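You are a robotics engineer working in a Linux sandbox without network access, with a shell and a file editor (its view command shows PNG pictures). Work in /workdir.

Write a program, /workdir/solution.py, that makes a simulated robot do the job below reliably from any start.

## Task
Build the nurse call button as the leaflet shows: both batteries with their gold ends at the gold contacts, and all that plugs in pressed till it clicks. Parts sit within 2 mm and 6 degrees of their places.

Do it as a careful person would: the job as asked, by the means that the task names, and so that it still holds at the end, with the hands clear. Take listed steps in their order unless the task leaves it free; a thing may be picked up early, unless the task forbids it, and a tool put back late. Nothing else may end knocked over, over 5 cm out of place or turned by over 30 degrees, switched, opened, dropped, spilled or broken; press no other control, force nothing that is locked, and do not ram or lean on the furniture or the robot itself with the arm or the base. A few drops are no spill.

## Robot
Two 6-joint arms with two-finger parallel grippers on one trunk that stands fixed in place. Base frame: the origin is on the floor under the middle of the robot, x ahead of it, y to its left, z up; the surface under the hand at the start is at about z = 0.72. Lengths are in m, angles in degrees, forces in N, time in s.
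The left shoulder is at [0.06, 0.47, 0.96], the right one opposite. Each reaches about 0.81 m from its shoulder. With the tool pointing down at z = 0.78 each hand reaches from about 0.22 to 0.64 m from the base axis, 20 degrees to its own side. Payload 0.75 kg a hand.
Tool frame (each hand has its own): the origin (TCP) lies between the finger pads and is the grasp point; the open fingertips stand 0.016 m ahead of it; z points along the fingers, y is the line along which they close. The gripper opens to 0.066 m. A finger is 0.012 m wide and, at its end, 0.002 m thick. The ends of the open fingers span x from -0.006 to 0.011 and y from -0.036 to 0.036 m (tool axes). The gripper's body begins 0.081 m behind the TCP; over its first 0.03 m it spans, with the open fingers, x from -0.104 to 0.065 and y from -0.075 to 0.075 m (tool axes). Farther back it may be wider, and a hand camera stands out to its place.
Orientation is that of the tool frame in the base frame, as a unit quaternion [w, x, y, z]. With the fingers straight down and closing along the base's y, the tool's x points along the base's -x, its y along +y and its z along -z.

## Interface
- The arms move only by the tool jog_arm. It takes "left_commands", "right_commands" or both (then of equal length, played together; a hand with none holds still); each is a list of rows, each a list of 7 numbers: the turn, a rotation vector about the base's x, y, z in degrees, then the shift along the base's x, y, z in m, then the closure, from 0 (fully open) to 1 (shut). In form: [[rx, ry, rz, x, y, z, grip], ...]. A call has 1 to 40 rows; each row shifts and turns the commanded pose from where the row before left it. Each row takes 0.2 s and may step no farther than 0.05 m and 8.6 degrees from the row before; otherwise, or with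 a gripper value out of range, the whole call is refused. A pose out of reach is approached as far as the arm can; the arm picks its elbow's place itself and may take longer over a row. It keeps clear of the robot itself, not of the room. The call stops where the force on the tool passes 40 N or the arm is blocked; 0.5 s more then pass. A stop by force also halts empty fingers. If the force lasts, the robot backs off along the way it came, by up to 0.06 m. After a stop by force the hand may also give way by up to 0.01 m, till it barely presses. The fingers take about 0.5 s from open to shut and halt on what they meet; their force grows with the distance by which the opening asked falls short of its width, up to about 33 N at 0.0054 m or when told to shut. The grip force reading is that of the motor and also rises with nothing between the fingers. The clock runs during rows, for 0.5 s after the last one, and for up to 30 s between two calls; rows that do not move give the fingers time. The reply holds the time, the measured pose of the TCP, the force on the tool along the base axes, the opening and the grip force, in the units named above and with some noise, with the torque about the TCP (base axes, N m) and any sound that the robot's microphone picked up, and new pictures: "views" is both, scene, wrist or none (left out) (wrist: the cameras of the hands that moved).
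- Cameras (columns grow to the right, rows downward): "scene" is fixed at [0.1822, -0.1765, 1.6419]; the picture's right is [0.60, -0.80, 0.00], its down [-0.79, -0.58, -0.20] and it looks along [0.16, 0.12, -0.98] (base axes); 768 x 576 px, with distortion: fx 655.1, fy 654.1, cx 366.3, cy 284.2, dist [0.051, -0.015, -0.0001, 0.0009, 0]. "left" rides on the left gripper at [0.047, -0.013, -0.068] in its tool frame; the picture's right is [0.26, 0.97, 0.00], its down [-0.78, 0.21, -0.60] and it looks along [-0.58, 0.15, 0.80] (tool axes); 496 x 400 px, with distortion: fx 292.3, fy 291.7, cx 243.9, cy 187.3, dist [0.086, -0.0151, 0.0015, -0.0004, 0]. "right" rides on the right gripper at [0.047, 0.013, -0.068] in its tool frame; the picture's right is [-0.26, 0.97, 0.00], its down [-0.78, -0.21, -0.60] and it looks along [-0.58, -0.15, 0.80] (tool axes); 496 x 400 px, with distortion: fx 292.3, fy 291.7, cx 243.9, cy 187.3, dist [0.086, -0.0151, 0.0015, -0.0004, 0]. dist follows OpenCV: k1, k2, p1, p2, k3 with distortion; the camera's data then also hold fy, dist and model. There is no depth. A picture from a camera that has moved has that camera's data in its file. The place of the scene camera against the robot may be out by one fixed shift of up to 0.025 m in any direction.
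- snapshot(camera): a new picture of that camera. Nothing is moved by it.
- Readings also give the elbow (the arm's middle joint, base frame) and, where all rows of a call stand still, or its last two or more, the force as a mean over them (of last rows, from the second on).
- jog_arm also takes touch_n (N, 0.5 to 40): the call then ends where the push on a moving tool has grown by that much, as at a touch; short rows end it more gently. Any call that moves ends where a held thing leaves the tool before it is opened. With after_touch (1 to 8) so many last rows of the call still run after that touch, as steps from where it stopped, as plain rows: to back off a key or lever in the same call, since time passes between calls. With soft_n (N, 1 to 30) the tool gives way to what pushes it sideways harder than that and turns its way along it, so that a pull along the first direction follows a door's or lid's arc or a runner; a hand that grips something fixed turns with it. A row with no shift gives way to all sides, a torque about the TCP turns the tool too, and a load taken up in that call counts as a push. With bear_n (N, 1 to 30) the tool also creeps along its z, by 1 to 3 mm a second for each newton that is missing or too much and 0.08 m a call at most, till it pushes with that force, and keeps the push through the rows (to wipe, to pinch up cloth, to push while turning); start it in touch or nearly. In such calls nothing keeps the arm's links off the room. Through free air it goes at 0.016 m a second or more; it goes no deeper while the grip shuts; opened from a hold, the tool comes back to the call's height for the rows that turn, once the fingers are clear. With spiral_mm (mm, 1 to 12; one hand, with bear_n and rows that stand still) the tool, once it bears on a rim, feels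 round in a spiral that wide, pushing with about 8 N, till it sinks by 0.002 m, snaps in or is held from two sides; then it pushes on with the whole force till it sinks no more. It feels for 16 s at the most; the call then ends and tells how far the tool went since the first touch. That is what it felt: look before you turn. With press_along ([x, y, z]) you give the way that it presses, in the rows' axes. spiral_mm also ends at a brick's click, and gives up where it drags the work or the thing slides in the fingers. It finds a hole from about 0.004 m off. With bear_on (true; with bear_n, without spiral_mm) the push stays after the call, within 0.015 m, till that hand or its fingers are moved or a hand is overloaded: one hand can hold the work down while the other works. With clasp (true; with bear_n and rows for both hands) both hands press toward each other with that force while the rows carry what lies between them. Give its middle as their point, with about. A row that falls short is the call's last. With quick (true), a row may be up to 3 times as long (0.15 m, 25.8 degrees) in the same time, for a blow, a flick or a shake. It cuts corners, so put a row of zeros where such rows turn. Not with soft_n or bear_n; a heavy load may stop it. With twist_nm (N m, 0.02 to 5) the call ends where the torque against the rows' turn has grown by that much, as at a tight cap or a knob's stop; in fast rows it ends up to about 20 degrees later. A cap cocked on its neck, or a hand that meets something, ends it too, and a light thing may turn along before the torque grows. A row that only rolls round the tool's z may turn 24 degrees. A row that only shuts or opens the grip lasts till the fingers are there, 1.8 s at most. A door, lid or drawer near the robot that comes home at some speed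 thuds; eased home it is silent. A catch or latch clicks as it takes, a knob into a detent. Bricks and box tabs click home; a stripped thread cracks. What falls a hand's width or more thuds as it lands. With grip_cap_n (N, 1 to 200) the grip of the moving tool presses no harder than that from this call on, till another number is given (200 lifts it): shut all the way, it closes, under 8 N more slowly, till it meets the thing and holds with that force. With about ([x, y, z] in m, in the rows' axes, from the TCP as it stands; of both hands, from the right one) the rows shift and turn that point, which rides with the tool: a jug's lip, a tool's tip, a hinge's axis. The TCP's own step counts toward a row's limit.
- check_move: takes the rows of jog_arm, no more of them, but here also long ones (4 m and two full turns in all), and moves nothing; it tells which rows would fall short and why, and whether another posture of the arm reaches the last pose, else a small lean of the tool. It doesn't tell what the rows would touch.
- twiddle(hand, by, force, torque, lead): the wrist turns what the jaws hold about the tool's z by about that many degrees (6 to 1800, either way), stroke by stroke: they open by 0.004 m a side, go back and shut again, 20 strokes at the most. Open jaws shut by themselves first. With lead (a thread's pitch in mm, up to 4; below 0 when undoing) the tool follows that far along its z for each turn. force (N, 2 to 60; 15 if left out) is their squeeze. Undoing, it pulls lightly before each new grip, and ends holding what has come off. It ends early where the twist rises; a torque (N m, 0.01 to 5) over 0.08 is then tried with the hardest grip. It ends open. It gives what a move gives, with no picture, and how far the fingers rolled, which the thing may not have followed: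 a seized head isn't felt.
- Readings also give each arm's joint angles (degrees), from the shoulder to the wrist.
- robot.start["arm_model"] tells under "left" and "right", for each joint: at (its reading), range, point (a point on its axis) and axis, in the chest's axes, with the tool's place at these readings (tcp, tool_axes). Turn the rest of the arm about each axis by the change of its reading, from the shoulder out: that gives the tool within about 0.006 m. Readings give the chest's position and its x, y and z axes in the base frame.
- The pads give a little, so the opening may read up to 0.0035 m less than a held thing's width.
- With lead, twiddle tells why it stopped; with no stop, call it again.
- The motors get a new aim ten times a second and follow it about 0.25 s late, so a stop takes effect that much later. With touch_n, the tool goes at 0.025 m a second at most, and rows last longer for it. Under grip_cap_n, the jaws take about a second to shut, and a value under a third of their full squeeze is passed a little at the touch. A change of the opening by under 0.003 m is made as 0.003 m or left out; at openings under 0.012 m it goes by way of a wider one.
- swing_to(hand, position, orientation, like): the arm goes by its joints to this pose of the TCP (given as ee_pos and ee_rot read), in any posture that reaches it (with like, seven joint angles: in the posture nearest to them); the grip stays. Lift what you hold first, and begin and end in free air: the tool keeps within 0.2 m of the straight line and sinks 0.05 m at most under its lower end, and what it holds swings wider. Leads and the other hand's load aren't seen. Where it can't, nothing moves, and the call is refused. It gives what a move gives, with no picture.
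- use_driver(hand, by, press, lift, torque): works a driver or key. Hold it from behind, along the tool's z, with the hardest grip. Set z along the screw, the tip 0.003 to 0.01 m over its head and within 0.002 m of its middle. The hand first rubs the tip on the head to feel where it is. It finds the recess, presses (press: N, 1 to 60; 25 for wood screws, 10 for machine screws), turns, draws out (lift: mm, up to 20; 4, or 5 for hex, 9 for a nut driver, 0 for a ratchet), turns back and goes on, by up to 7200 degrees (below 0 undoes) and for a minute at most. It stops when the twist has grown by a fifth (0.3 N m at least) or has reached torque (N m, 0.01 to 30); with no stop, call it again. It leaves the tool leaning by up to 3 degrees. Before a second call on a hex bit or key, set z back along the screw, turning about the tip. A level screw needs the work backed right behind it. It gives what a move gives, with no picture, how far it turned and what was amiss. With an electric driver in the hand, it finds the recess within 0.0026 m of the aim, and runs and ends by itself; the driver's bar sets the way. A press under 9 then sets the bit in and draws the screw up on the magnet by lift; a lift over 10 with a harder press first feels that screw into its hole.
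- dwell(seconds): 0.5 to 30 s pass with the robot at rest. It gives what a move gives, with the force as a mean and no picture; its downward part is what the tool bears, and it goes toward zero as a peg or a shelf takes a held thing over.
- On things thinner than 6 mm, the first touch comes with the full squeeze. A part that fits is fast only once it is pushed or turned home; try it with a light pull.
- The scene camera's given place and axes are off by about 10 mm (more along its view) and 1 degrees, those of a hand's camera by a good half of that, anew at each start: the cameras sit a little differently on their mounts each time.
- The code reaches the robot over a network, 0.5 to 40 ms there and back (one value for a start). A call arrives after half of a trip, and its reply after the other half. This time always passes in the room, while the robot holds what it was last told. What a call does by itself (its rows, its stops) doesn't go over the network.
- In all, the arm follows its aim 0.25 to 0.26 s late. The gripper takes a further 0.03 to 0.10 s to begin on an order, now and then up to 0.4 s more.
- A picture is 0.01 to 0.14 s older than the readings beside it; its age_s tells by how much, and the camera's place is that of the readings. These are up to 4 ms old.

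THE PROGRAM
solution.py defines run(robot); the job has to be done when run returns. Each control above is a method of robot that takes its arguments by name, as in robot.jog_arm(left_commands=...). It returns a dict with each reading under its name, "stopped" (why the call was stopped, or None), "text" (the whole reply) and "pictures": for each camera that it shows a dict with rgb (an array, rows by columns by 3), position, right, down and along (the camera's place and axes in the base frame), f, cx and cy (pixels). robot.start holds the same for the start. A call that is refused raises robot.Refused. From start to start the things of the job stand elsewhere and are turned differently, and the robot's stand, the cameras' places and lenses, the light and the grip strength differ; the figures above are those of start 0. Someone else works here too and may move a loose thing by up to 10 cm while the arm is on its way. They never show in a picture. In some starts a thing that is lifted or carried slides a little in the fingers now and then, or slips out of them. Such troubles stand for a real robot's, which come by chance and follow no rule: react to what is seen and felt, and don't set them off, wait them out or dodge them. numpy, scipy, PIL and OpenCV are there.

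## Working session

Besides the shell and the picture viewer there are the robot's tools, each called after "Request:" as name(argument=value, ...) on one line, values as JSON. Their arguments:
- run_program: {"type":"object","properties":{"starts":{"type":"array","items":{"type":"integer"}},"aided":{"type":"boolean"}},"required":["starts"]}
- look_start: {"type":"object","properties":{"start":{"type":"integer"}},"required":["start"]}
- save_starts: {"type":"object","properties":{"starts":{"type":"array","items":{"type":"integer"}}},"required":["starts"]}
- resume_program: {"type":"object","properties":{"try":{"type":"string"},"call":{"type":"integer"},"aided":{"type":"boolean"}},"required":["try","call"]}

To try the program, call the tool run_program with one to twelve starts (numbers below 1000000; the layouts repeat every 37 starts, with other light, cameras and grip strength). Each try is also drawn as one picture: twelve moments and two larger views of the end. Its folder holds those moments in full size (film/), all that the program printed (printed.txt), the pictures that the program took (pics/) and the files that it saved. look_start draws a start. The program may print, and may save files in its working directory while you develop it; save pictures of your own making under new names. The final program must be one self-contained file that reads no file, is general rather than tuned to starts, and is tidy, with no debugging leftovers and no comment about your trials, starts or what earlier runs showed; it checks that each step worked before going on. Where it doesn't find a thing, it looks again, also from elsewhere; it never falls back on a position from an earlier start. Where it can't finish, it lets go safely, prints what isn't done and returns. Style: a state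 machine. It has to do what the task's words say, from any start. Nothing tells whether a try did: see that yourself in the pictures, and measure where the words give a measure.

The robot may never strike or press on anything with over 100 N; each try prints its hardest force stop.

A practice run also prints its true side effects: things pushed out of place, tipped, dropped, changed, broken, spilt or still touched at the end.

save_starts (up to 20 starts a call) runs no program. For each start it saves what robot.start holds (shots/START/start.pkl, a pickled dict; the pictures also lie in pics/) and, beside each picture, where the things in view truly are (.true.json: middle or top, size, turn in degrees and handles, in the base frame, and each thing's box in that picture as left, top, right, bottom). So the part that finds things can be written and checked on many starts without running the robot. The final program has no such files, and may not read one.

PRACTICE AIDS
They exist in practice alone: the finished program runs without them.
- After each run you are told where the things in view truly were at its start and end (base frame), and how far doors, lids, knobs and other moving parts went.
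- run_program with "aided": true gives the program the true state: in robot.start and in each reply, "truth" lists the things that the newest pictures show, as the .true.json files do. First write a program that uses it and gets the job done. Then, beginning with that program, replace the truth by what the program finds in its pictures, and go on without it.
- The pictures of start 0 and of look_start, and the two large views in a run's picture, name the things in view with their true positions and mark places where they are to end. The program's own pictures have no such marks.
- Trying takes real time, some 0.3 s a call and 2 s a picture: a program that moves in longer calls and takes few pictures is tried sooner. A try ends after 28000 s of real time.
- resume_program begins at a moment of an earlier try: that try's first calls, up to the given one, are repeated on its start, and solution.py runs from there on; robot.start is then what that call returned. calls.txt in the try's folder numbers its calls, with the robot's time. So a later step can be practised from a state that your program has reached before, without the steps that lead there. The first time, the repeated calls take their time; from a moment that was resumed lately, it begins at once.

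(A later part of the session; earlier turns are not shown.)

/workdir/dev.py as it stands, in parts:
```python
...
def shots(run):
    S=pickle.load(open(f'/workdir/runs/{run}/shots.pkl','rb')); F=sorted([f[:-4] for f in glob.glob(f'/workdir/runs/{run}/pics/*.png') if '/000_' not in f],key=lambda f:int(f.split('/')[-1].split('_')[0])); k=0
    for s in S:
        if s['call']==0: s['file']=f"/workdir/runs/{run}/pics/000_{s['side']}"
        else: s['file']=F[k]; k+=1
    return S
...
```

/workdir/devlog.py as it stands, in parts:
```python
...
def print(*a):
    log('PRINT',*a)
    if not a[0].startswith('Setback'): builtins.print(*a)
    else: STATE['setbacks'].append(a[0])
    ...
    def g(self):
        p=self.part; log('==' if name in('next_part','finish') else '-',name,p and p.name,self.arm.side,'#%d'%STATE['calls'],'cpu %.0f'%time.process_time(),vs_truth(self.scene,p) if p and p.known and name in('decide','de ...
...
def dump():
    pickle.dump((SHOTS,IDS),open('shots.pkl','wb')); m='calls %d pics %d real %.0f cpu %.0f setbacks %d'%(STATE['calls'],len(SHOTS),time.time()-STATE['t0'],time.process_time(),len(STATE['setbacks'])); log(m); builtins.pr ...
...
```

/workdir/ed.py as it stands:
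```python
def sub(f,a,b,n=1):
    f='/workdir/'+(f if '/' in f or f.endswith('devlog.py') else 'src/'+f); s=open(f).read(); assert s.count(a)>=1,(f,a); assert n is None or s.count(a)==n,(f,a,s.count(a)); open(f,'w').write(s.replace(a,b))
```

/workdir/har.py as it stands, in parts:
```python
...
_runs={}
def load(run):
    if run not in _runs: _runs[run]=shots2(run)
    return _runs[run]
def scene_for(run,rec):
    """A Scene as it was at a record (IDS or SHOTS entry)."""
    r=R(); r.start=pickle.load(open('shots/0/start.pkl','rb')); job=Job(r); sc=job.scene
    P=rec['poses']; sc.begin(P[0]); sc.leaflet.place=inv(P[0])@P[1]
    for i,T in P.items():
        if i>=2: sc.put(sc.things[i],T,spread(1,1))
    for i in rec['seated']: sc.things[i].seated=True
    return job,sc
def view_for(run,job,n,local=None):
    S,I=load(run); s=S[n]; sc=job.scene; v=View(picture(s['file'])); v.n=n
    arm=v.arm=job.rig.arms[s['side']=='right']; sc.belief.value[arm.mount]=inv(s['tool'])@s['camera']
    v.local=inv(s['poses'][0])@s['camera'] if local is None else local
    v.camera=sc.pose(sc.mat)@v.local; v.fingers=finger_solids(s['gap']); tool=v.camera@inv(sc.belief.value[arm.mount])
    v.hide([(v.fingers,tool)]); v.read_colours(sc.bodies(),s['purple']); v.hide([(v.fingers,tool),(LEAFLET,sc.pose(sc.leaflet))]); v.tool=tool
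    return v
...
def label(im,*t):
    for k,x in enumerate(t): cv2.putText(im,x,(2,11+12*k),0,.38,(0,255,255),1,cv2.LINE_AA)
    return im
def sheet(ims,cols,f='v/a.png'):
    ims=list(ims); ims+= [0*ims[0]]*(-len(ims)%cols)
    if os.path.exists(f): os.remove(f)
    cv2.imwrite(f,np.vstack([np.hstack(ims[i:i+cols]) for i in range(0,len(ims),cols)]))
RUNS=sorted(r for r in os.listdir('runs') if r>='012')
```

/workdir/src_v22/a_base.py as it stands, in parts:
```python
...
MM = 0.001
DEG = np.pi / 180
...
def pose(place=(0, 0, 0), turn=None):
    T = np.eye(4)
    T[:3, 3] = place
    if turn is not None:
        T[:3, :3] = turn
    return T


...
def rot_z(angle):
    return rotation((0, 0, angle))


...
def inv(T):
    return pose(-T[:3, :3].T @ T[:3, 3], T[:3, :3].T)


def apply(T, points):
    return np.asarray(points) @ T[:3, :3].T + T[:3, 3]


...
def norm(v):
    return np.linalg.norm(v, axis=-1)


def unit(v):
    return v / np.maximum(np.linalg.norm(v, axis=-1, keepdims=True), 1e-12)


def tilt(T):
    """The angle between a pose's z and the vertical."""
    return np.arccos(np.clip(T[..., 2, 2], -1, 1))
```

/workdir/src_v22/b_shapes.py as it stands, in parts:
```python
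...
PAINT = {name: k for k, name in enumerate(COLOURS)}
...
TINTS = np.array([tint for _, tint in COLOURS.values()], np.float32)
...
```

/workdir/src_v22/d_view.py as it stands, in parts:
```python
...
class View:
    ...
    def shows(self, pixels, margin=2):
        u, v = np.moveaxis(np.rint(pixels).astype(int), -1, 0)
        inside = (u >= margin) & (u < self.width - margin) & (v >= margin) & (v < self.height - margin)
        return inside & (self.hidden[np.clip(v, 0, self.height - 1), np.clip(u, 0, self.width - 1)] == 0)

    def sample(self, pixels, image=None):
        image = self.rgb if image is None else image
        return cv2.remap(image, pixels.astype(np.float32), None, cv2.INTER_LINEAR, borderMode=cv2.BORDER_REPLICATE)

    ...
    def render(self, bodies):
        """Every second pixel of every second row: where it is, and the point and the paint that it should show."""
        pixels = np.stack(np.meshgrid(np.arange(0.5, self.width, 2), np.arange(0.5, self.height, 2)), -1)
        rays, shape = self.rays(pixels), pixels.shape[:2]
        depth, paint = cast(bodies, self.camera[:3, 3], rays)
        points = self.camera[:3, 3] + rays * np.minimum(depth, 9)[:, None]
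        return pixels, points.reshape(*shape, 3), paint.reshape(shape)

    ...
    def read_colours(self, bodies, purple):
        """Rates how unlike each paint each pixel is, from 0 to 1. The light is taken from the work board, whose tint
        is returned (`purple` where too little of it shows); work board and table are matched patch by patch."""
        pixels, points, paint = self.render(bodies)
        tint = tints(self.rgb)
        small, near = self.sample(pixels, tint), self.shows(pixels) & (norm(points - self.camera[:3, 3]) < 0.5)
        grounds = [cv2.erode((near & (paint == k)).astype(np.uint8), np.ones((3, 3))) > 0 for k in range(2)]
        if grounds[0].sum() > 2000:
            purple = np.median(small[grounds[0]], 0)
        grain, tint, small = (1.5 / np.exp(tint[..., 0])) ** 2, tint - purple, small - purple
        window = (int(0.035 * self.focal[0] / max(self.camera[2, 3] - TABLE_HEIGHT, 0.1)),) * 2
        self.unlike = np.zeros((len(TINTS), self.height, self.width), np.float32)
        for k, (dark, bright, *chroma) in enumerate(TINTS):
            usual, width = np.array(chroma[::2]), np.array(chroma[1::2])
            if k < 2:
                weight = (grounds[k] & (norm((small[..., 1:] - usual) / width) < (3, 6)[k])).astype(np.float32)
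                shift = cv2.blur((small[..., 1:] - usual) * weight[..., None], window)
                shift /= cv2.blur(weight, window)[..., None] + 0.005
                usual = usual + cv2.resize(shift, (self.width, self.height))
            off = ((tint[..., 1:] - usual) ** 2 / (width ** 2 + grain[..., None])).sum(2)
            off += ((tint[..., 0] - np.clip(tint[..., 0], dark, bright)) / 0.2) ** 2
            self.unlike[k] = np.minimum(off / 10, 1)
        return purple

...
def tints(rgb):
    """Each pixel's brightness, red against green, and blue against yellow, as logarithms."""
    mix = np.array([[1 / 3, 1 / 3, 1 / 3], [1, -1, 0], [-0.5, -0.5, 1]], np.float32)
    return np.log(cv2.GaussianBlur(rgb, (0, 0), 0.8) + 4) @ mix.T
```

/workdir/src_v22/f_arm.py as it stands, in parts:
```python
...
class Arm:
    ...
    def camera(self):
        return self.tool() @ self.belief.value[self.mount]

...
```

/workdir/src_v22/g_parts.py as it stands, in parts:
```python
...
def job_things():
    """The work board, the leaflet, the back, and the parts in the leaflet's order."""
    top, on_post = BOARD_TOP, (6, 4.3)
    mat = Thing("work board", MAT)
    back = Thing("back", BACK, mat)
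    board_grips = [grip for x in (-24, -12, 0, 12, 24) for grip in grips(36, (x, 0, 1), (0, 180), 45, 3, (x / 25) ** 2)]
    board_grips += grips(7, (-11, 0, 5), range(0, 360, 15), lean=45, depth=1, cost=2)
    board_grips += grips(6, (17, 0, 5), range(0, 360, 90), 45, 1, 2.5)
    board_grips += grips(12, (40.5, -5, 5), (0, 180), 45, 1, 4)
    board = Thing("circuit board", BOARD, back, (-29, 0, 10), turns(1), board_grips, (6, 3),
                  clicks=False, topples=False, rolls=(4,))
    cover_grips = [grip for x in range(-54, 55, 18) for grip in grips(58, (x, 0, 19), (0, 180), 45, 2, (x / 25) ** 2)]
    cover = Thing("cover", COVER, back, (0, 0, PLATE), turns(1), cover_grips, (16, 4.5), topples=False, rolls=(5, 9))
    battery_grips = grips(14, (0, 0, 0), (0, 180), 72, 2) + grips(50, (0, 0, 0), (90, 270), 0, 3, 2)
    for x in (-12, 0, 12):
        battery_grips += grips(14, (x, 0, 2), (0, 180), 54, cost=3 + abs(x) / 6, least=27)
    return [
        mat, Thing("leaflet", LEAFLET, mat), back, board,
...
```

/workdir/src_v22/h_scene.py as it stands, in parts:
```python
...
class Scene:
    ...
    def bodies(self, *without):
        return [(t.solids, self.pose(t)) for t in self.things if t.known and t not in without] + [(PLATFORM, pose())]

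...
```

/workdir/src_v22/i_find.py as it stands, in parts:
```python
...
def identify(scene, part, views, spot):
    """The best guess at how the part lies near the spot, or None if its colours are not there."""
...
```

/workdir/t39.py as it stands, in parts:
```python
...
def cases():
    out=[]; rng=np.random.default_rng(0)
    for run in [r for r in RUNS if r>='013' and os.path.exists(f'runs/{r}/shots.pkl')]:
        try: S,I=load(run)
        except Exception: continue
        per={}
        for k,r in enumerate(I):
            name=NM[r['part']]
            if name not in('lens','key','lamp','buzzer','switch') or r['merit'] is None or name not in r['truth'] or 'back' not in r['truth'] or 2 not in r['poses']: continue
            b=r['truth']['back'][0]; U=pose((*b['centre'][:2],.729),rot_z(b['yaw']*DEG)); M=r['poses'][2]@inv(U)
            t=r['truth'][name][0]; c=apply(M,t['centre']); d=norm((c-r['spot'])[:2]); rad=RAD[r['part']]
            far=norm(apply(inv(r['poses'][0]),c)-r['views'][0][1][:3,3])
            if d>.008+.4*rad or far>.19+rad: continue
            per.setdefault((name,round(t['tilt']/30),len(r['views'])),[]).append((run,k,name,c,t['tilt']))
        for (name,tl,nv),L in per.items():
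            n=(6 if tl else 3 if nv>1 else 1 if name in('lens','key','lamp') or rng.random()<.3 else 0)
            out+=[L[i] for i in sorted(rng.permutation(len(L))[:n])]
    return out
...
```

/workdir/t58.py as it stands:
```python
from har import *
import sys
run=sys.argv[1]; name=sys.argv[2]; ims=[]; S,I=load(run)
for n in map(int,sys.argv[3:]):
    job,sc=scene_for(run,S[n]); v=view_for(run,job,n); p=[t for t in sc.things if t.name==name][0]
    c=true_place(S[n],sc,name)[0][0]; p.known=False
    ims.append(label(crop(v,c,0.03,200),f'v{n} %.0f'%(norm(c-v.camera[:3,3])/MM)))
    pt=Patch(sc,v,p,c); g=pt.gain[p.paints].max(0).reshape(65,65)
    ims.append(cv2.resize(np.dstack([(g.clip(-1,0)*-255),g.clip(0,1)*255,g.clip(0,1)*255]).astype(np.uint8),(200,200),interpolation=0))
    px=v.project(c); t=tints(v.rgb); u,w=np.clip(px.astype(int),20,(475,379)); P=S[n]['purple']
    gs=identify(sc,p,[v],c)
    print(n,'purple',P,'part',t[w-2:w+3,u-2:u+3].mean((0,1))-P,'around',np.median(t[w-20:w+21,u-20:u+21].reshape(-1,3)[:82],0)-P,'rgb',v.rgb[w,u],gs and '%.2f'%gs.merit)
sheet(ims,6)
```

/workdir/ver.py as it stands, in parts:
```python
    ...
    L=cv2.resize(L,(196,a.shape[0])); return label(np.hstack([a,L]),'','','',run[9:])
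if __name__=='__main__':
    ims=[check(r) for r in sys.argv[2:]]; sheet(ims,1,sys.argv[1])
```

```bash
cd /workdir && export OMP_NUM_THREADS=1 OPENBLAS_NUM_THREADS=1; grep -n -A22 "^PAINT\|^COLOUR\|^TINTS\|^LOG_COL" src/b_shapes.py | head -50; python t58.py 045_start138 lamp 2 14 15 16 32 47 56 58 59 88 90
```

```text
7:COLOURS = {
8-    "purple": ((84, 78, 142), (-1.3, 0.6, 0.00, 0.045, 0.00, 0.07)),
9-    "table": ((160, 130, 118), (-1.2, 1.0, 0.10, 0.035, -0.63, 0.07)),
10-    "white": ((165, 166, 182), (-0.4, 1.4, -0.04, 0.05, -0.35, 0.10)),
11-    "cream": ((160, 155, 145), (-0.5, 1.2, -0.02, 0.06, -0.48, 0.11)),
12-    "grey": ((95, 95, 104), (-1.2, 1.5, -0.03, 0.06, -0.38, 0.12)),
13-    "black": ((26, 26, 33), (-4.0, -0.7, -0.05, 0.07, -0.28, 0.11)),
14-    "glossy": ((26, 26, 33), (-4.0, 0.1, -0.05, 0.07, -0.28, 0.11)),
15-    "hole": ((30, 30, 45), (-4.0, -0.3, -0.03, 0.30, -0.30, 0.30)),
16-    "green": ((22, 92, 60), (-1.5, 0.5, -0.95, 0.28, -0.29, 0.15)),
17-    "gold": ((125, 92, 22), (-1.3, 0.9, 0.24, 0.10, -1.50, 0.30)),
18-    "blue": ((22, 50, 140), (-1.6, 0.5, -0.45, 0.18, 0.58, 0.22)),
19-    "red": ((140, 20, 28), (-1.9, 0.3, 1.45, 0.40, -1.10, 0.32)),
20-    "orange": ((175, 78, 18), (-1.4, 0.5, 0.67, 0.14, -1.85, 0.42)),
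21-}
22:PAINT = {name: k for k, name in enumerate(COLOURS)}
23:LOG_COLOUR = np.log(np.array([colour for colour, _ in COLOURS.values()]) + 12)
24:TINTS = np.array([tint for _, tint in COLOURS.values()], np.float32)
25-BOX, CYLINDER, BALL = range(3)
26-PLAIN, MUTE, DRAWN, HOLLOW, SHINY = range(5)
27-CUBE = np.array([(x, y, z) for x in (-1, 1) for y in (-1, 1) for z in (-1, 1)], float)
28-FACES = [np.flatnonzero(CUBE[:, axis] == side) for axis in range(3) for side in (-1, 1)]
29-EDGES = [(*np.intersect1d(FACES[f], FACES[g]), f, g) for f in range(6) for g in range(f // 2 * 2 + 2, 6)]
30-
31-
32-class Solid:
33-    """A box (tapered if `corners` are given), an upright cylinder or an ellipsoid, given in mm.
34-
35-    The style tells how it shows: PLAIN by its outline, MUTE too faintly to be tracked, DRAWN as a thin printed
36-    line, HOLLOW as the dark opening of a hole, SHINY by the edges of its broad faces, with any contrast.
37-    """
38-
39-    def __init__(self, kind, colour, centre, size, style=PLAIN, turn=None, corners=CUBE):
40-        self.kind, self.paint, self.style, self.corners = kind, PAINT[colour], style, corners
41-        self.frame = pose(np.array(centre) * MM, turn)
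42-        self.half = np.array(size) * MM / 2
43-        faces = np.array([corners[face] for face in {BOX: FACES, CYLINDER: FACES[4:], BALL: FACES[4:]}[kind]])
44-        normals = unit(np.cross(faces[:, 1] - faces[:, 0], faces[:, 2] - faces[:, 0]))
45-        self.normals = normals * np.sign((normals * (faces[:, 0] - corners.mean(0))).sum(1))[:, None]
46-        self.levels = (self.normals * faces[:, 0]).sum(1)
2 purple [4.36 0.01 0.49] part [ 0.67  0.03 -0.52] around [ 0.83  0.13 -0.61] rgb [165. 159. 154.] 0.86
14 purple [4.18 0.1  0.41] part [ 1.   -0.11 -0.26] around [ 0.31  0.07 -0.56] rgb [168. 170. 197.] 1.15
15 purple [4.7  0.07 0.44] part [ 0.55 -0.08 -0.3 ] around [ 0.07  0.09 -0.59] rgb [178. 180. 208.] 0.89
16 purple [4.59 0.08 0.46] part [-0.05 -0.   -0.49] around [-0.73  0.24 -0.92] rgb [78. 72. 73.] 0.28
32 purple [4.18 0.09 0.4 ] part [ 0.14  0.05 -0.66] around [-0.09  0.18 -0.78] rgb [91. 79. 63.] 0.01
47 purple [4.77 0.03 0.51] part [-0.17  0.08 -0.6 ] around [-0.    0.   -0.01] rgb [80. 69. 62.] 0.08
56 purple [4.51 0.08 0.44] part [ 0.5  -0.07 -0.32] around [-0.12  0.12 -0.66] rgb [146. 144. 164.] 1.28
58 purple [4.53 0.07 0.43] part [-0.13  0.06 -0.57] around [-0.85  0.27 -0.99] rgb [86. 75. 69.] 0.02
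59 purple [4.68 0.08 0.44] part [-0.31  0.07 -0.62] around [-0.58  0.19 -0.81] rgb [88. 75. 67.] 0.23
88 purple [4.72 0.03 0.5 ] part [ 0.37  0.09 -0.49] around [ 0.22  0.09 -0.58] rgb [193. 171. 172.] 0.62
90 purple [4.37 0.08 0.4 ] part [ 0.59 -0.03 -0.37] around [ 0.81  0.04 -0.47] rgb [149. 143. 155.] 0.51
```

```bash
cd /workdir && export OMP_NUM_THREADS=1 OPENBLAS_NUM_THREADS=1; cat dev.py | head -30; cat build.sh; cat ed.py; cat > t60.py <<'E'
from har import *
import multiprocessing as mp
NM=[t.name for t in job_things()]; RAD=[t.radius for t in job_things()]
def cases():
    out=[]; rng=np.random.default_rng(0)
    for run in [r for r in RUNS if r>='030' and os.path.exists(f'runs/{r}/shots.pkl')]:
        try: S,I=load(run)
        except Exception as e: continue
        per={}
        for k,r in enumerate(I):
            name=NM[r['part']]
            if name not in r['truth'] or 'back' not in r['truth'] or 2 not in r['poses'] or name in('cover','circuit board'): continue
            b=r['truth']['back'][0]; U=pose((*b['centre'][:2],.729),rot_z(b['yaw']*DEG)); M=r['poses'][2]@inv(U)
            t=min(r['truth'][name],key=lambda t:norm(apply(M,t['centre'])-r['spot'])); c=apply(M,t['centre']); d=norm((c-r['spot'])[:2]); rad=RAD[r['part']]
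            cm=apply(inv(r['poses'][0]),c); far=norm(cm-r['views'][0][1][:3,3])
            off=abs(cm[0])>.285 or not -.180<cm[1]<.080
            if d<.008+.4*rad:
                kind=('tab' if off else 'mat')+('3' if len(r['views'])>1 else 'N' if far<.175+rad else 'F')
            elif d>.03+rad and r['merit'] and r['merit']>.3 and name in('lamp','radio'): kind='false'
            else: continue
            per.setdefault((name,kind),[]).append((run,k,name,kind,c,t['tilt']))
        for (name,kind),L in per.items():
            n=8 if kind.startswith('tab') else 1 if kind=='false' else int(rng.random()<(.3 if name in('lamp','radio') else .05))
            out+=[L[i] for i in sorted(rng.permutation(len(L))[:n])]
        import har; har._runs.clear()
    return out
def work(c):
    run,k,name,kind,true,tl=c; r=load(run)[1][k]; job,sc=scene_for(run,r); p=sc.things[r['part']]
    V=[view_for(run,job,*v) for v in r['views']]; t=time.process_time(); g=identify(sc,p,V,r['spot']); t=time.process_time()-t
    if g is None: return c,None,None,None,t,None
    e=(apply(g.pose,p.centre)-true)/MM; a=tilt(g.pose)/DEG
    da=0 if name=='battery' else abs(a-tl) if name!='radio' or len(V)>1 else min(abs(a%90-tl%90),90-abs(a%90-tl%90))
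    return c,g.merit,e,da,t,g.pose
def report(R_):
    for name in dict.fromkeys(NM):
        line=[]
        for kind in ('matF','matN','mat3','tabF','tabN','tab3','false'):
            L=[r for r in R_ if r[0][2:4]==(name,kind)]
            if not L: continue
            m=np.array([-1 if r[1] is None else r[1] for r in L])
            if kind=='false': line.append('false n%d >.35:%d >.55:%d >.85:%d'%(len(L),(m>.35).sum(),(m>.55).sum(),(m>.85).sum())); continue
            ok=sum(r[1] is not None and norm(r[2][:2])<3.5 and abs(r[2][2])<4 and r[3]<12 for r in L)
            line.append('%s %d/%d m%.2f,%.2f,%.2f'%(kind,ok,len(L),*np.percentile(m,(5,20,50))))
        if line: print(name[:7].ljust(7),' | '.join(line))
if __name__=='__main__':
    if not os.path.exists('t60c.pkl'): pickle.dump(cases(),open('t60c.pkl','wb'))
    C=pickle.load(open('t60c.pkl','rb')); C=[c for c in C if len(sys.argv)<3 or c[2] in sys.argv[2:] or c[3][:3] in sys.argv[2:]]
    print(len(C),flush=True)
    with mp.Pool(2) as P: R_=P.map(work,C,8)
    pickle.dump(R_,open(f't60_{sys.argv[1]}.pkl','wb')); report(R_)
E
python - <<'E'
import t60,pickle,collections
C=t60.cases(); pickle.dump(C,open('t60c.pkl','wb')); print(len(C),collections.Counter(c[2:4] for c in C))
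print(collections.Counter((c[2],int(c[0].split('start')[1])%37) for c in C if c[3][:3]=='tab'))
E
```

```text
import glob,json,pickle,sys,time,os
for f in sorted(glob.glob('/workdir/src/[a-y]_*.py')): exec(compile(open(f).read(),f,'exec'))
from mont import mont
import kin
np.set_printoptions(precision=2,suppress=True,linewidth=170)
def draw(view,targets,others,s=1,box_=None,allpts=False):
    im=view.rgb[...,::-1]; im=(255*(im/max(np.percentile(im,99.7),1)).clip(0,1)**.7).astype(np.uint8)
    x0,y0,x1,y1=box_ or (0,0,view.width,view.height)
    im=cv2.resize(im[y0:y1,x0:x1],None,fx=s,fy=s,interpolation=cv2.INTER_CUBIC)
    def put(p,c):
        for q in p:
            q=(q-(x0,y0)+.5)*s-.5; cv2.circle(im,(int(q[0]*16),int(q[1]*16)),12 if s>1.5 else 8,c,-1,cv2.LINE_AA,4)
    if allpts:
        for solids,T in targets:
            for so in solids:
                p,_=outline(so,apply(inv(T),view.camera[:3,3]),allpts*MM); put(view.project(apply(T@so.frame,p*so.half)),(0,255,255))
        return im
    e=Edges(view,targets,others,3)
    if len(e.points):
        p=e.pixels; o,g=e.search(view,2); ok=(abs(o)<1.2)&(g>.15)
        put(p[ok],(0,255,0)); put(p[~ok],(0,0,255))
    return im

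info=lambda a,b: np.linalg.inv(spread(a,b))
def around(view,T,w):
    u,v=np.clip(view.project(T[:3,3]).astype(int),w,(view.width-w,view.height-w)); return (u-w,v-w,u+w,v+w)
np.set_printoptions(threshold=200)
def picture(f):
    p=json.load(open(f+'.json')); p['rgb']=cv2.imread(f+'.png')[...,::-1]; return p
def shots(run):
#!/bin/bash
cd /workdir; cat src/[a-y]_*.py devlog.py "$@" > solution.py; python -m py_compile solution.py && echo built
def sub(f,a,b,n=1):
    f='/workdir/'+(f if '/' in f or f.endswith('devlog.py') else 'src/'+f); s=open(f).read(); assert s.count(a)>=1,(f,a); assert n is None or s.count(a)==n,(f,a,s.count(a)); open(f,'w').write(s.replace(a,b))
528 Counter({('radio', 'false'): 52, ('lamp', 'false'): 52, ('lens', 'tabF'): 51, ('key', 'tabF'): 41, ('lamp', 'tabF'): 36, ('lens', 'tabN'): 26, ('radio', 'tabF'): 25, ('radio', 'tabN'): 22, ('lamp', 'tabN'): 19, ('key', 'tabN'): 18, ('radio', 'matN'): 17, ('lens', 'tab3'): 17, ('lamp', 'tab3'): 17, ('radio', 'tab3'): 14, ('key', 'tab3'): 14, ('radio', 'matF'): 12, ('radio', 'mat3'): 12, ('lamp', 'matN'): 11, ('lamp', 'matF'): 10, ('battery', 'tabF'): 10, ('battery', 'tabN'): 7, ('battery', 'matF'): 6, ('battery', 'tab3'): 6, ('switch', 'matN'): 5, ('key', 'matN'): 5, ('buzzer', 'matN'): 4, ('buzzer', 'matF'): 4, ('buzzer', 'mat3'): 3, ('key', 'matF'): 2, ('lamp', 'mat3'): 2, ('lens', 'matN'): 2, ('battery', 'matN'): 2, ('battery', 'mat3'): 1, ('switch', 'mat3'): 1, ('switch', 'matF'): 1, ('lens', 'matF'): 1})
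Counter({('lens', 7): 22, ('key', 32): 20, ('lamp', 27): 20, ('lens', 34): 19, ('lamp', 7): 18, ('lens', 12): 18, ('radio', 7): 17, ('key', 33): 11, ('lamp', 12): 11, ('key', 20): 11, ('lens', 11): 10, ('radio', 32): 9, ('battery', 5): 9, ('lamp', 11): 9, ('key', 25): 8, ('key', 36): 8, ('lamp', 15): 8, ('radio', 8): 7, ('key', 26): 7, ('radio', 25): 6, ('key', 3): 6, ('battery', 23): 6, ('lens', 26): 6, ('lens', 30): 6, ('radio', 4): 5, ('lens', 15): 5, ('radio', 18): 4, ('lens', 18): 4, ('radio', 29): 4, ('lens', 6): 4, ('radio', 1): 3, ('radio', 22): 3, ('radio', 33): 3, ('battery', 0): 3, ('lamp', 20): 3, ('lamp', 26): 3, ('battery', 10): 3, ('key', 0): 2, ('battery', 6): 2})
```

```bash
cd /workdir && export OMP_NUM_THREADS=1 OPENBLAS_NUM_THREADS=1; time python t60.py base lamp radio
```

```text
301
lamp    matF 4/10 m0.70,0.88,1.25 | matN 11/11 m1.26,1.39,1.82 | mat3 2/2 m1.27,1.30,1.38 | tabF 11/36 m-0.30,0.27,0.80 | tabN 12/19 m0.01,0.50,1.15 | tab3 16/17 m0.78,0.87,0.99 | false n52 >.35:35 >.55:6 >.85:0
radio   matF 11/12 m0.90,1.08,1.29 | matN 16/17 m1.16,1.20,1.35 | mat3 12/12 m1.05,1.13,1.24 | tabF 16/25 m0.48,0.66,1.01 | tabN 20/22 m0.86,1.03,1.18 | tab3 12/14 m0.96,1.01,1.18 | false n52 >.35:43 >.55:12 >.85:2
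real	8m26.287s
user	13m37.106s
sys	0m4.481s
```

```bash
cd /workdir && export OMP_NUM_THREADS=1 OPENBLAS_NUM_THREADS=1; python - <<'E'
from ed import sub
sub('d_view.py','''        """Rates how unlike each paint each pixel is, from 0 to 1. The light is taken from the work board, whose tint
        is returned (`purple` where too little of it shows); work board and table are matched patch by patch."""
''','''        """Rates how unlike each paint each pixel is, from 0 to 1. The light is taken from the work board, whose tint
        is returned (`purple` where too little of it shows). Work board and table are matched patch by patch, and
        what lies on the table is taken to share its warm shade."""
''')
sub('d_view.py','''        self.unlike = np.zeros((len(TINTS), self.height, self.width), np.float32)
        for k, (dark, bright, *chroma) in enumerate(TINTS):
            usual, width = np.array(chroma[::2]), np.array(chroma[1::2])
            if k < 2:
                weight = (grounds[k] & (norm((small[..., 1:] - usual) / width) < (3, 6)[k])).astype(np.float32)
                shift = cv2.blur((small[..., 1:] - usual) * weight[..., None], window)
                shift /= cv2.blur(weight, window)[..., None] + 0.005
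                usual = usual + cv2.resize(shift, (self.width, self.height))
            off = ((tint[..., 1:] - usual) ** 2 / (width ** 2 + grain[..., None])).sum(2)
''','''        usual, width, shifts, shares = TINTS[:, 2::2], TINTS[:, 3::2], [], []
        for k, limits in enumerate(((3,), (9, 4))):
            off, shift = small[..., 1:] - usual[k], 0
            for limit in limits:
                weight = (grounds[k] & (norm((off - shift) / width[k]) < limit)).astype(np.float32)
                share = cv2.blur(weight, window)[..., None] + 0.005
                shift = cv2.blur(off * weight[..., None], window) / share
            shifts.append(shift)
            shares.append(share)
        shifts.append(shifts[1] * shares[1] / (0.3 * shares[0] + shares[1]))
        shifts = [cv2.resize(shift, (self.width, self.height)) for shift in shifts]
        self.unlike = np.zeros((len(TINTS), self.height, self.width), np.float32)
        for k, (dark, bright) in enumerate(TINTS[:, :2]):
            off = ((tint[..., 1:] - usual[k] - shifts[min(k, 2)]) ** 2 / (width[k] ** 2 + grain[..., None])).sum(2)
''')
E
python t58.py 045_start138 lamp 2 14 15 16 32 47 56 58 59 88 90 | awk '{print $1,$NF}' | tr '\n' ';'
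```

```text
2 0.86;14 1.14;15 0.85;16 0.55;32 0.26;47 0.08;56 1.20;58 0.34;59 0.01;88 0.65;90 0.40;
```

View /workdir/v/a.png

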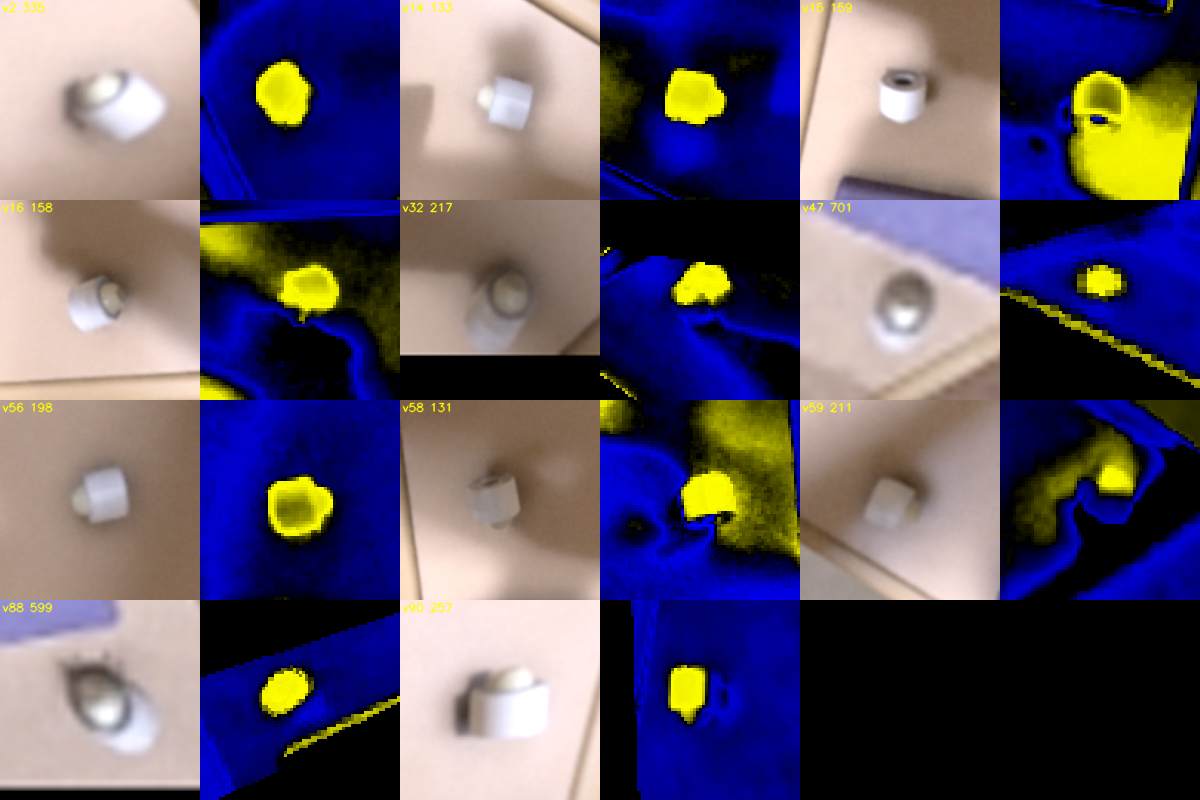

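```bash
cd /workdir && export OMP_NUM_THREADS=1 OPENBLAS_NUM_THREADS=1; cp src_v22/d_view.py src/d_view.py; cat > t61.py <<'E'
from har import *
import har
C=pickle.load(open('t60c.pkl','rb')); C=[c for c in C if c[3] in('tabN',) and c[2] in('lamp','radio')]
ims=[]; seen=set()
for run,k,name,kind,true,tl in C:
    if (run,name) in seen and '138' not in run: continue
    seen.add((run,name))
    r=load(run)[1][k]; job,sc=scene_for(run,r); v=view_for(run,job,*r['views'][0]); p=sc.things[r['part']]
    px,pts,paint=v.render(sc.bodies(p)); t=v.sample(px,tints(v.rgb))
    S=load(run)[0][v.n]; P=v.read_colours(sc.bodies(),S['purple']); t=t-P
    ok=v.shows(px); d=norm((pts-true)[...,:2])
    tab=ok&(cv2.erode((paint==1).astype(np.uint8),np.ones((7,7)))>0)&(d<.05)&(d>.02)
    ray=unit(pts-v.camera[:3,3]); dd=norm(np.cross(ray,true-v.camera[:3,3])); lamp=ok&(dd<.0045)
    im=np.zeros((200,200,3),np.uint8); im[:,100]=60; im[int(-(-.63)*140),:]=60
    for m,col in((tab,(0,160,255)),(lamp,(255,255,255))):
        q=t[m]; u=np.clip(100+q[:,0]*60,0,199).astype(int); w=np.clip(-(q[:,2]-2*(q[:,1]-.1))*140,0,199).astype(int); im[w,u]=col
    ims.append(label(im,run[:3]+run[9:]+name+str(v.n)))
print(len(ims)); sheet(ims[:30],6)
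E
python t61.py
```

```text
28
```

View /workdir/v/a.png

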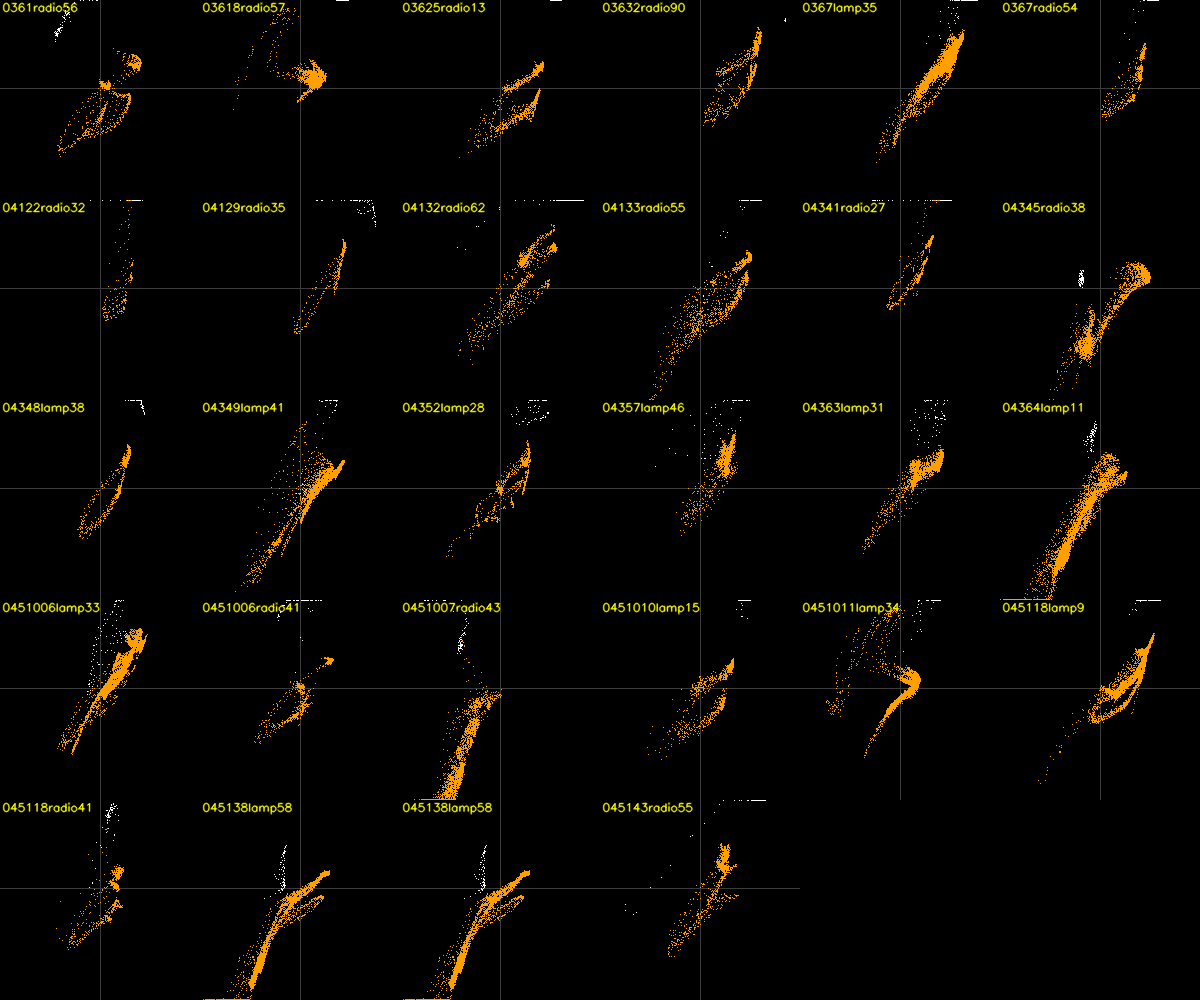

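```bash
cd /workdir && export OMP_NUM_THREADS=1 OPENBLAS_NUM_THREADS=1; python - <<'E'
from ed import sub
sub('d_view.py','''        is returned (`purple` where too little of it shows); work board and table are matched patch by patch."""
''','''        is returned (`purple` where too little of it shows). Work board and table are matched patch by patch, and
        the table is warmer the deeper it lies in the shade."""
''')
sub('d_view.py','''            if k < 2:
                weight = (grounds[k] & (norm((small[..., 1:] - usual) / width) < (3, 6)[k])).astype(np.float32)
                shift = cv2.blur((small[..., 1:] - usual) * weight[..., None], window)
                shift /= cv2.blur(weight, window)[..., None] + 0.005
                usual = usual + cv2.resize(shift, (self.width, self.height))
            off = ((tint[..., 1:] - usual) ** 2 / (width ** 2 + grain[..., None])).sum(2)
''','''            off = tint[..., 1:] - usual
            if k == PAINT["table"]:
                off -= SHADE * np.clip(0.1 - tint[..., :1], -0.4, 1.2)
            if k < 2:
                sample = self.sample(pixels, off)
                weight = (grounds[k] & (norm(sample / width) < (3, 5)[k])).astype(np.float32)
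                shift = cv2.blur(sample * weight[..., None], window) / (cv2.blur(weight, window)[..., None] + 0.005)
                off -= cv2.resize(shift, (self.width, self.height))
            off = (off ** 2 / (width ** 2 + grain[..., None])).sum(2)
''')
sub('d_view.py','''        grain, tint, small = (1.5 / np.exp(tint[..., 0])) ** 2, tint - purple, small - purple
''','''        grain, tint = (1.5 / np.exp(tint[..., 0])) ** 2, tint - purple
''')
sub('d_view.py','''            usual, width = np.array(chroma[::2]), np.array(chroma[1::2])
''','''            usual, width = np.array(chroma[::2]), np.array(chroma[1::2])
''')
sub('b_shapes.py','''BOX, CYLINDER, BALL = range(3)
''','''SHADE = np.array([0.14, -0.32], np.float32)
BOX, CYLINDER, BALL = range(3)
''')
E
python t58.py 045_start138 lamp 2 14 15 16 32 47 56 58 59 88 90 | awk '{print $1,$NF}' | tr '\n' ';'
```

```text
2 0.85;14 1.13;15 0.91;16 0.29;32 0.09;47 0.20;56 1.27;58 0.04;59 0.17;88 0.63;90 0.55;
```

View /workdir/v/a.png

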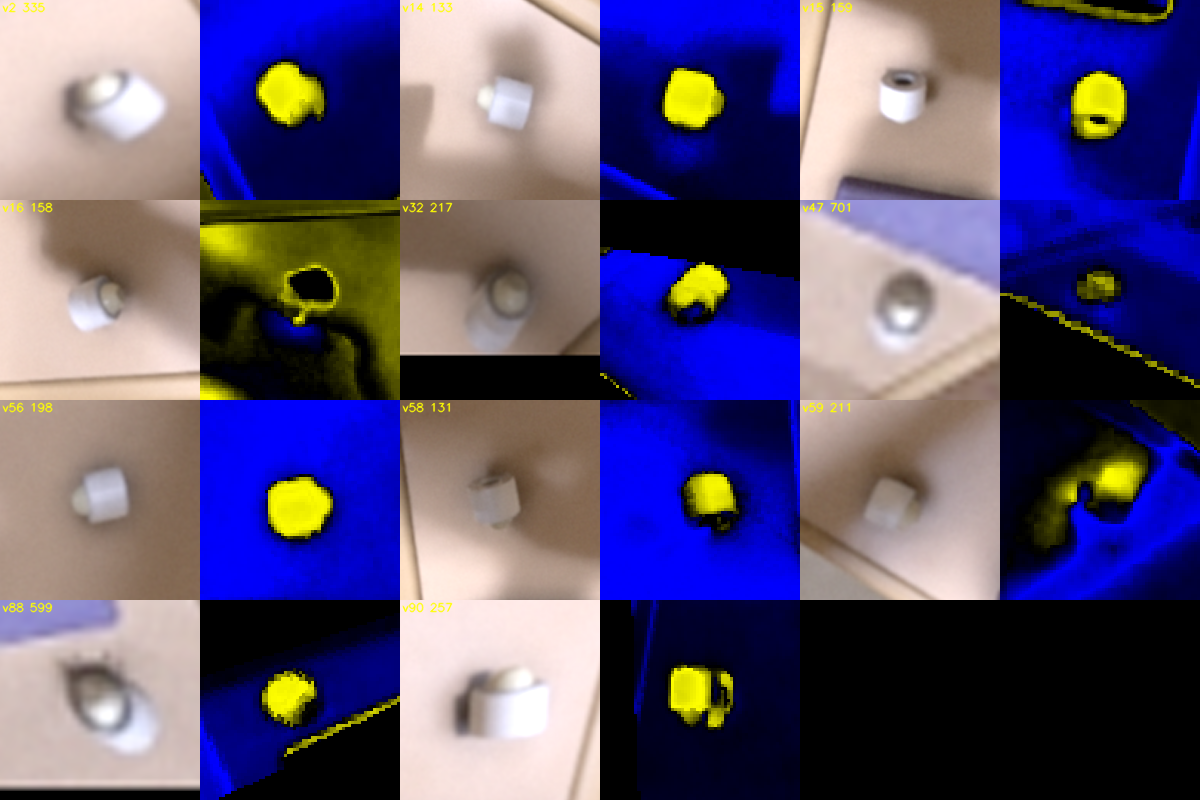

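```bash
cd /workdir && export OMP_NUM_THREADS=1 OPENBLAS_NUM_THREADS=1; cat > t62.py <<'E'
from har import *
run='045_start138'; S,I=load(run); ims=[]
for n in (14,16,58,59):
    job,sc=scene_for(run,S[n]); v=view_for(run,job,n); P=v.read_colours(sc.bodies(),S[n]['purple'])
    px,pts,paint=v.render(sc.bodies()); near=v.shows(px)&(norm(pts-v.camera[:3,3])<.5); t=v.sample(px,tints(v.rgb))
    print(n,S[n]['purple'],P,[(near&(paint==k)).sum() for k in range(2)],'table',np.percentile(t[near&(paint==1)],(10,50,90),0).ravel(),'mat',np.percentile(t[near&(paint==0)],(10,50,90),0).ravel())
    im=(255*(v.rgb[...,::-1]/np.percentile(v.rgb,99.5)).clip(0,1)**.7).astype(np.uint8).copy()
    for k,c in((0,(0,255,0)),(1,(0,0,255))):
        m=cv2.resize((near&(paint==k)).astype(np.uint8),(v.width,v.height)); cv2.drawContours(im,cv2.findContours(m,cv2.RETR_LIST,cv2.CHAIN_APPROX_NONE)[0],-1,c,1)
    ims.append(label(im,str(n)))
sheet(ims,2)
E
python t62.py
```

```text
14 [4.18 0.1  0.41] [4.7  0.07 0.44] [np.int64(3472), np.int64(25863)] table [ 3.99  0.14 -0.45  4.84  0.19 -0.21  5.03  0.3  -0.12] mat [4.61 0.06 0.43 4.7  0.07 0.44 4.72 0.08 0.46]
16 [4.59 0.08 0.46] [3.71 0.22 0.22] [np.int64(5191), np.int64(13600)] table [ 4.08  0.15 -0.4   5.03  0.17 -0.17  5.13  0.28 -0.13] mat [3.67 0.1  0.18 3.72 0.22 0.22 4.28 0.25 0.37]
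58 [4.53 0.07 0.43] [4.68 0.08 0.44] [np.int64(5980), np.int64(16388)] table [ 3.91  0.17 -0.52  4.12  0.3  -0.43  4.98  0.33 -0.18] mat [4.23 0.07 0.3  4.67 0.08 0.44 4.76 0.15 0.46]
59 [4.68 0.08 0.44] [4.22 0.1  0.39] [np.int64(8732), np.int64(15765)] table [ 4.11  0.15 -0.4   4.72  0.17 -0.16  5.12  0.29 -0.11] mat [3.65 0.07 0.23 4.23 0.1  0.39 4.75 0.21 0.44]
```

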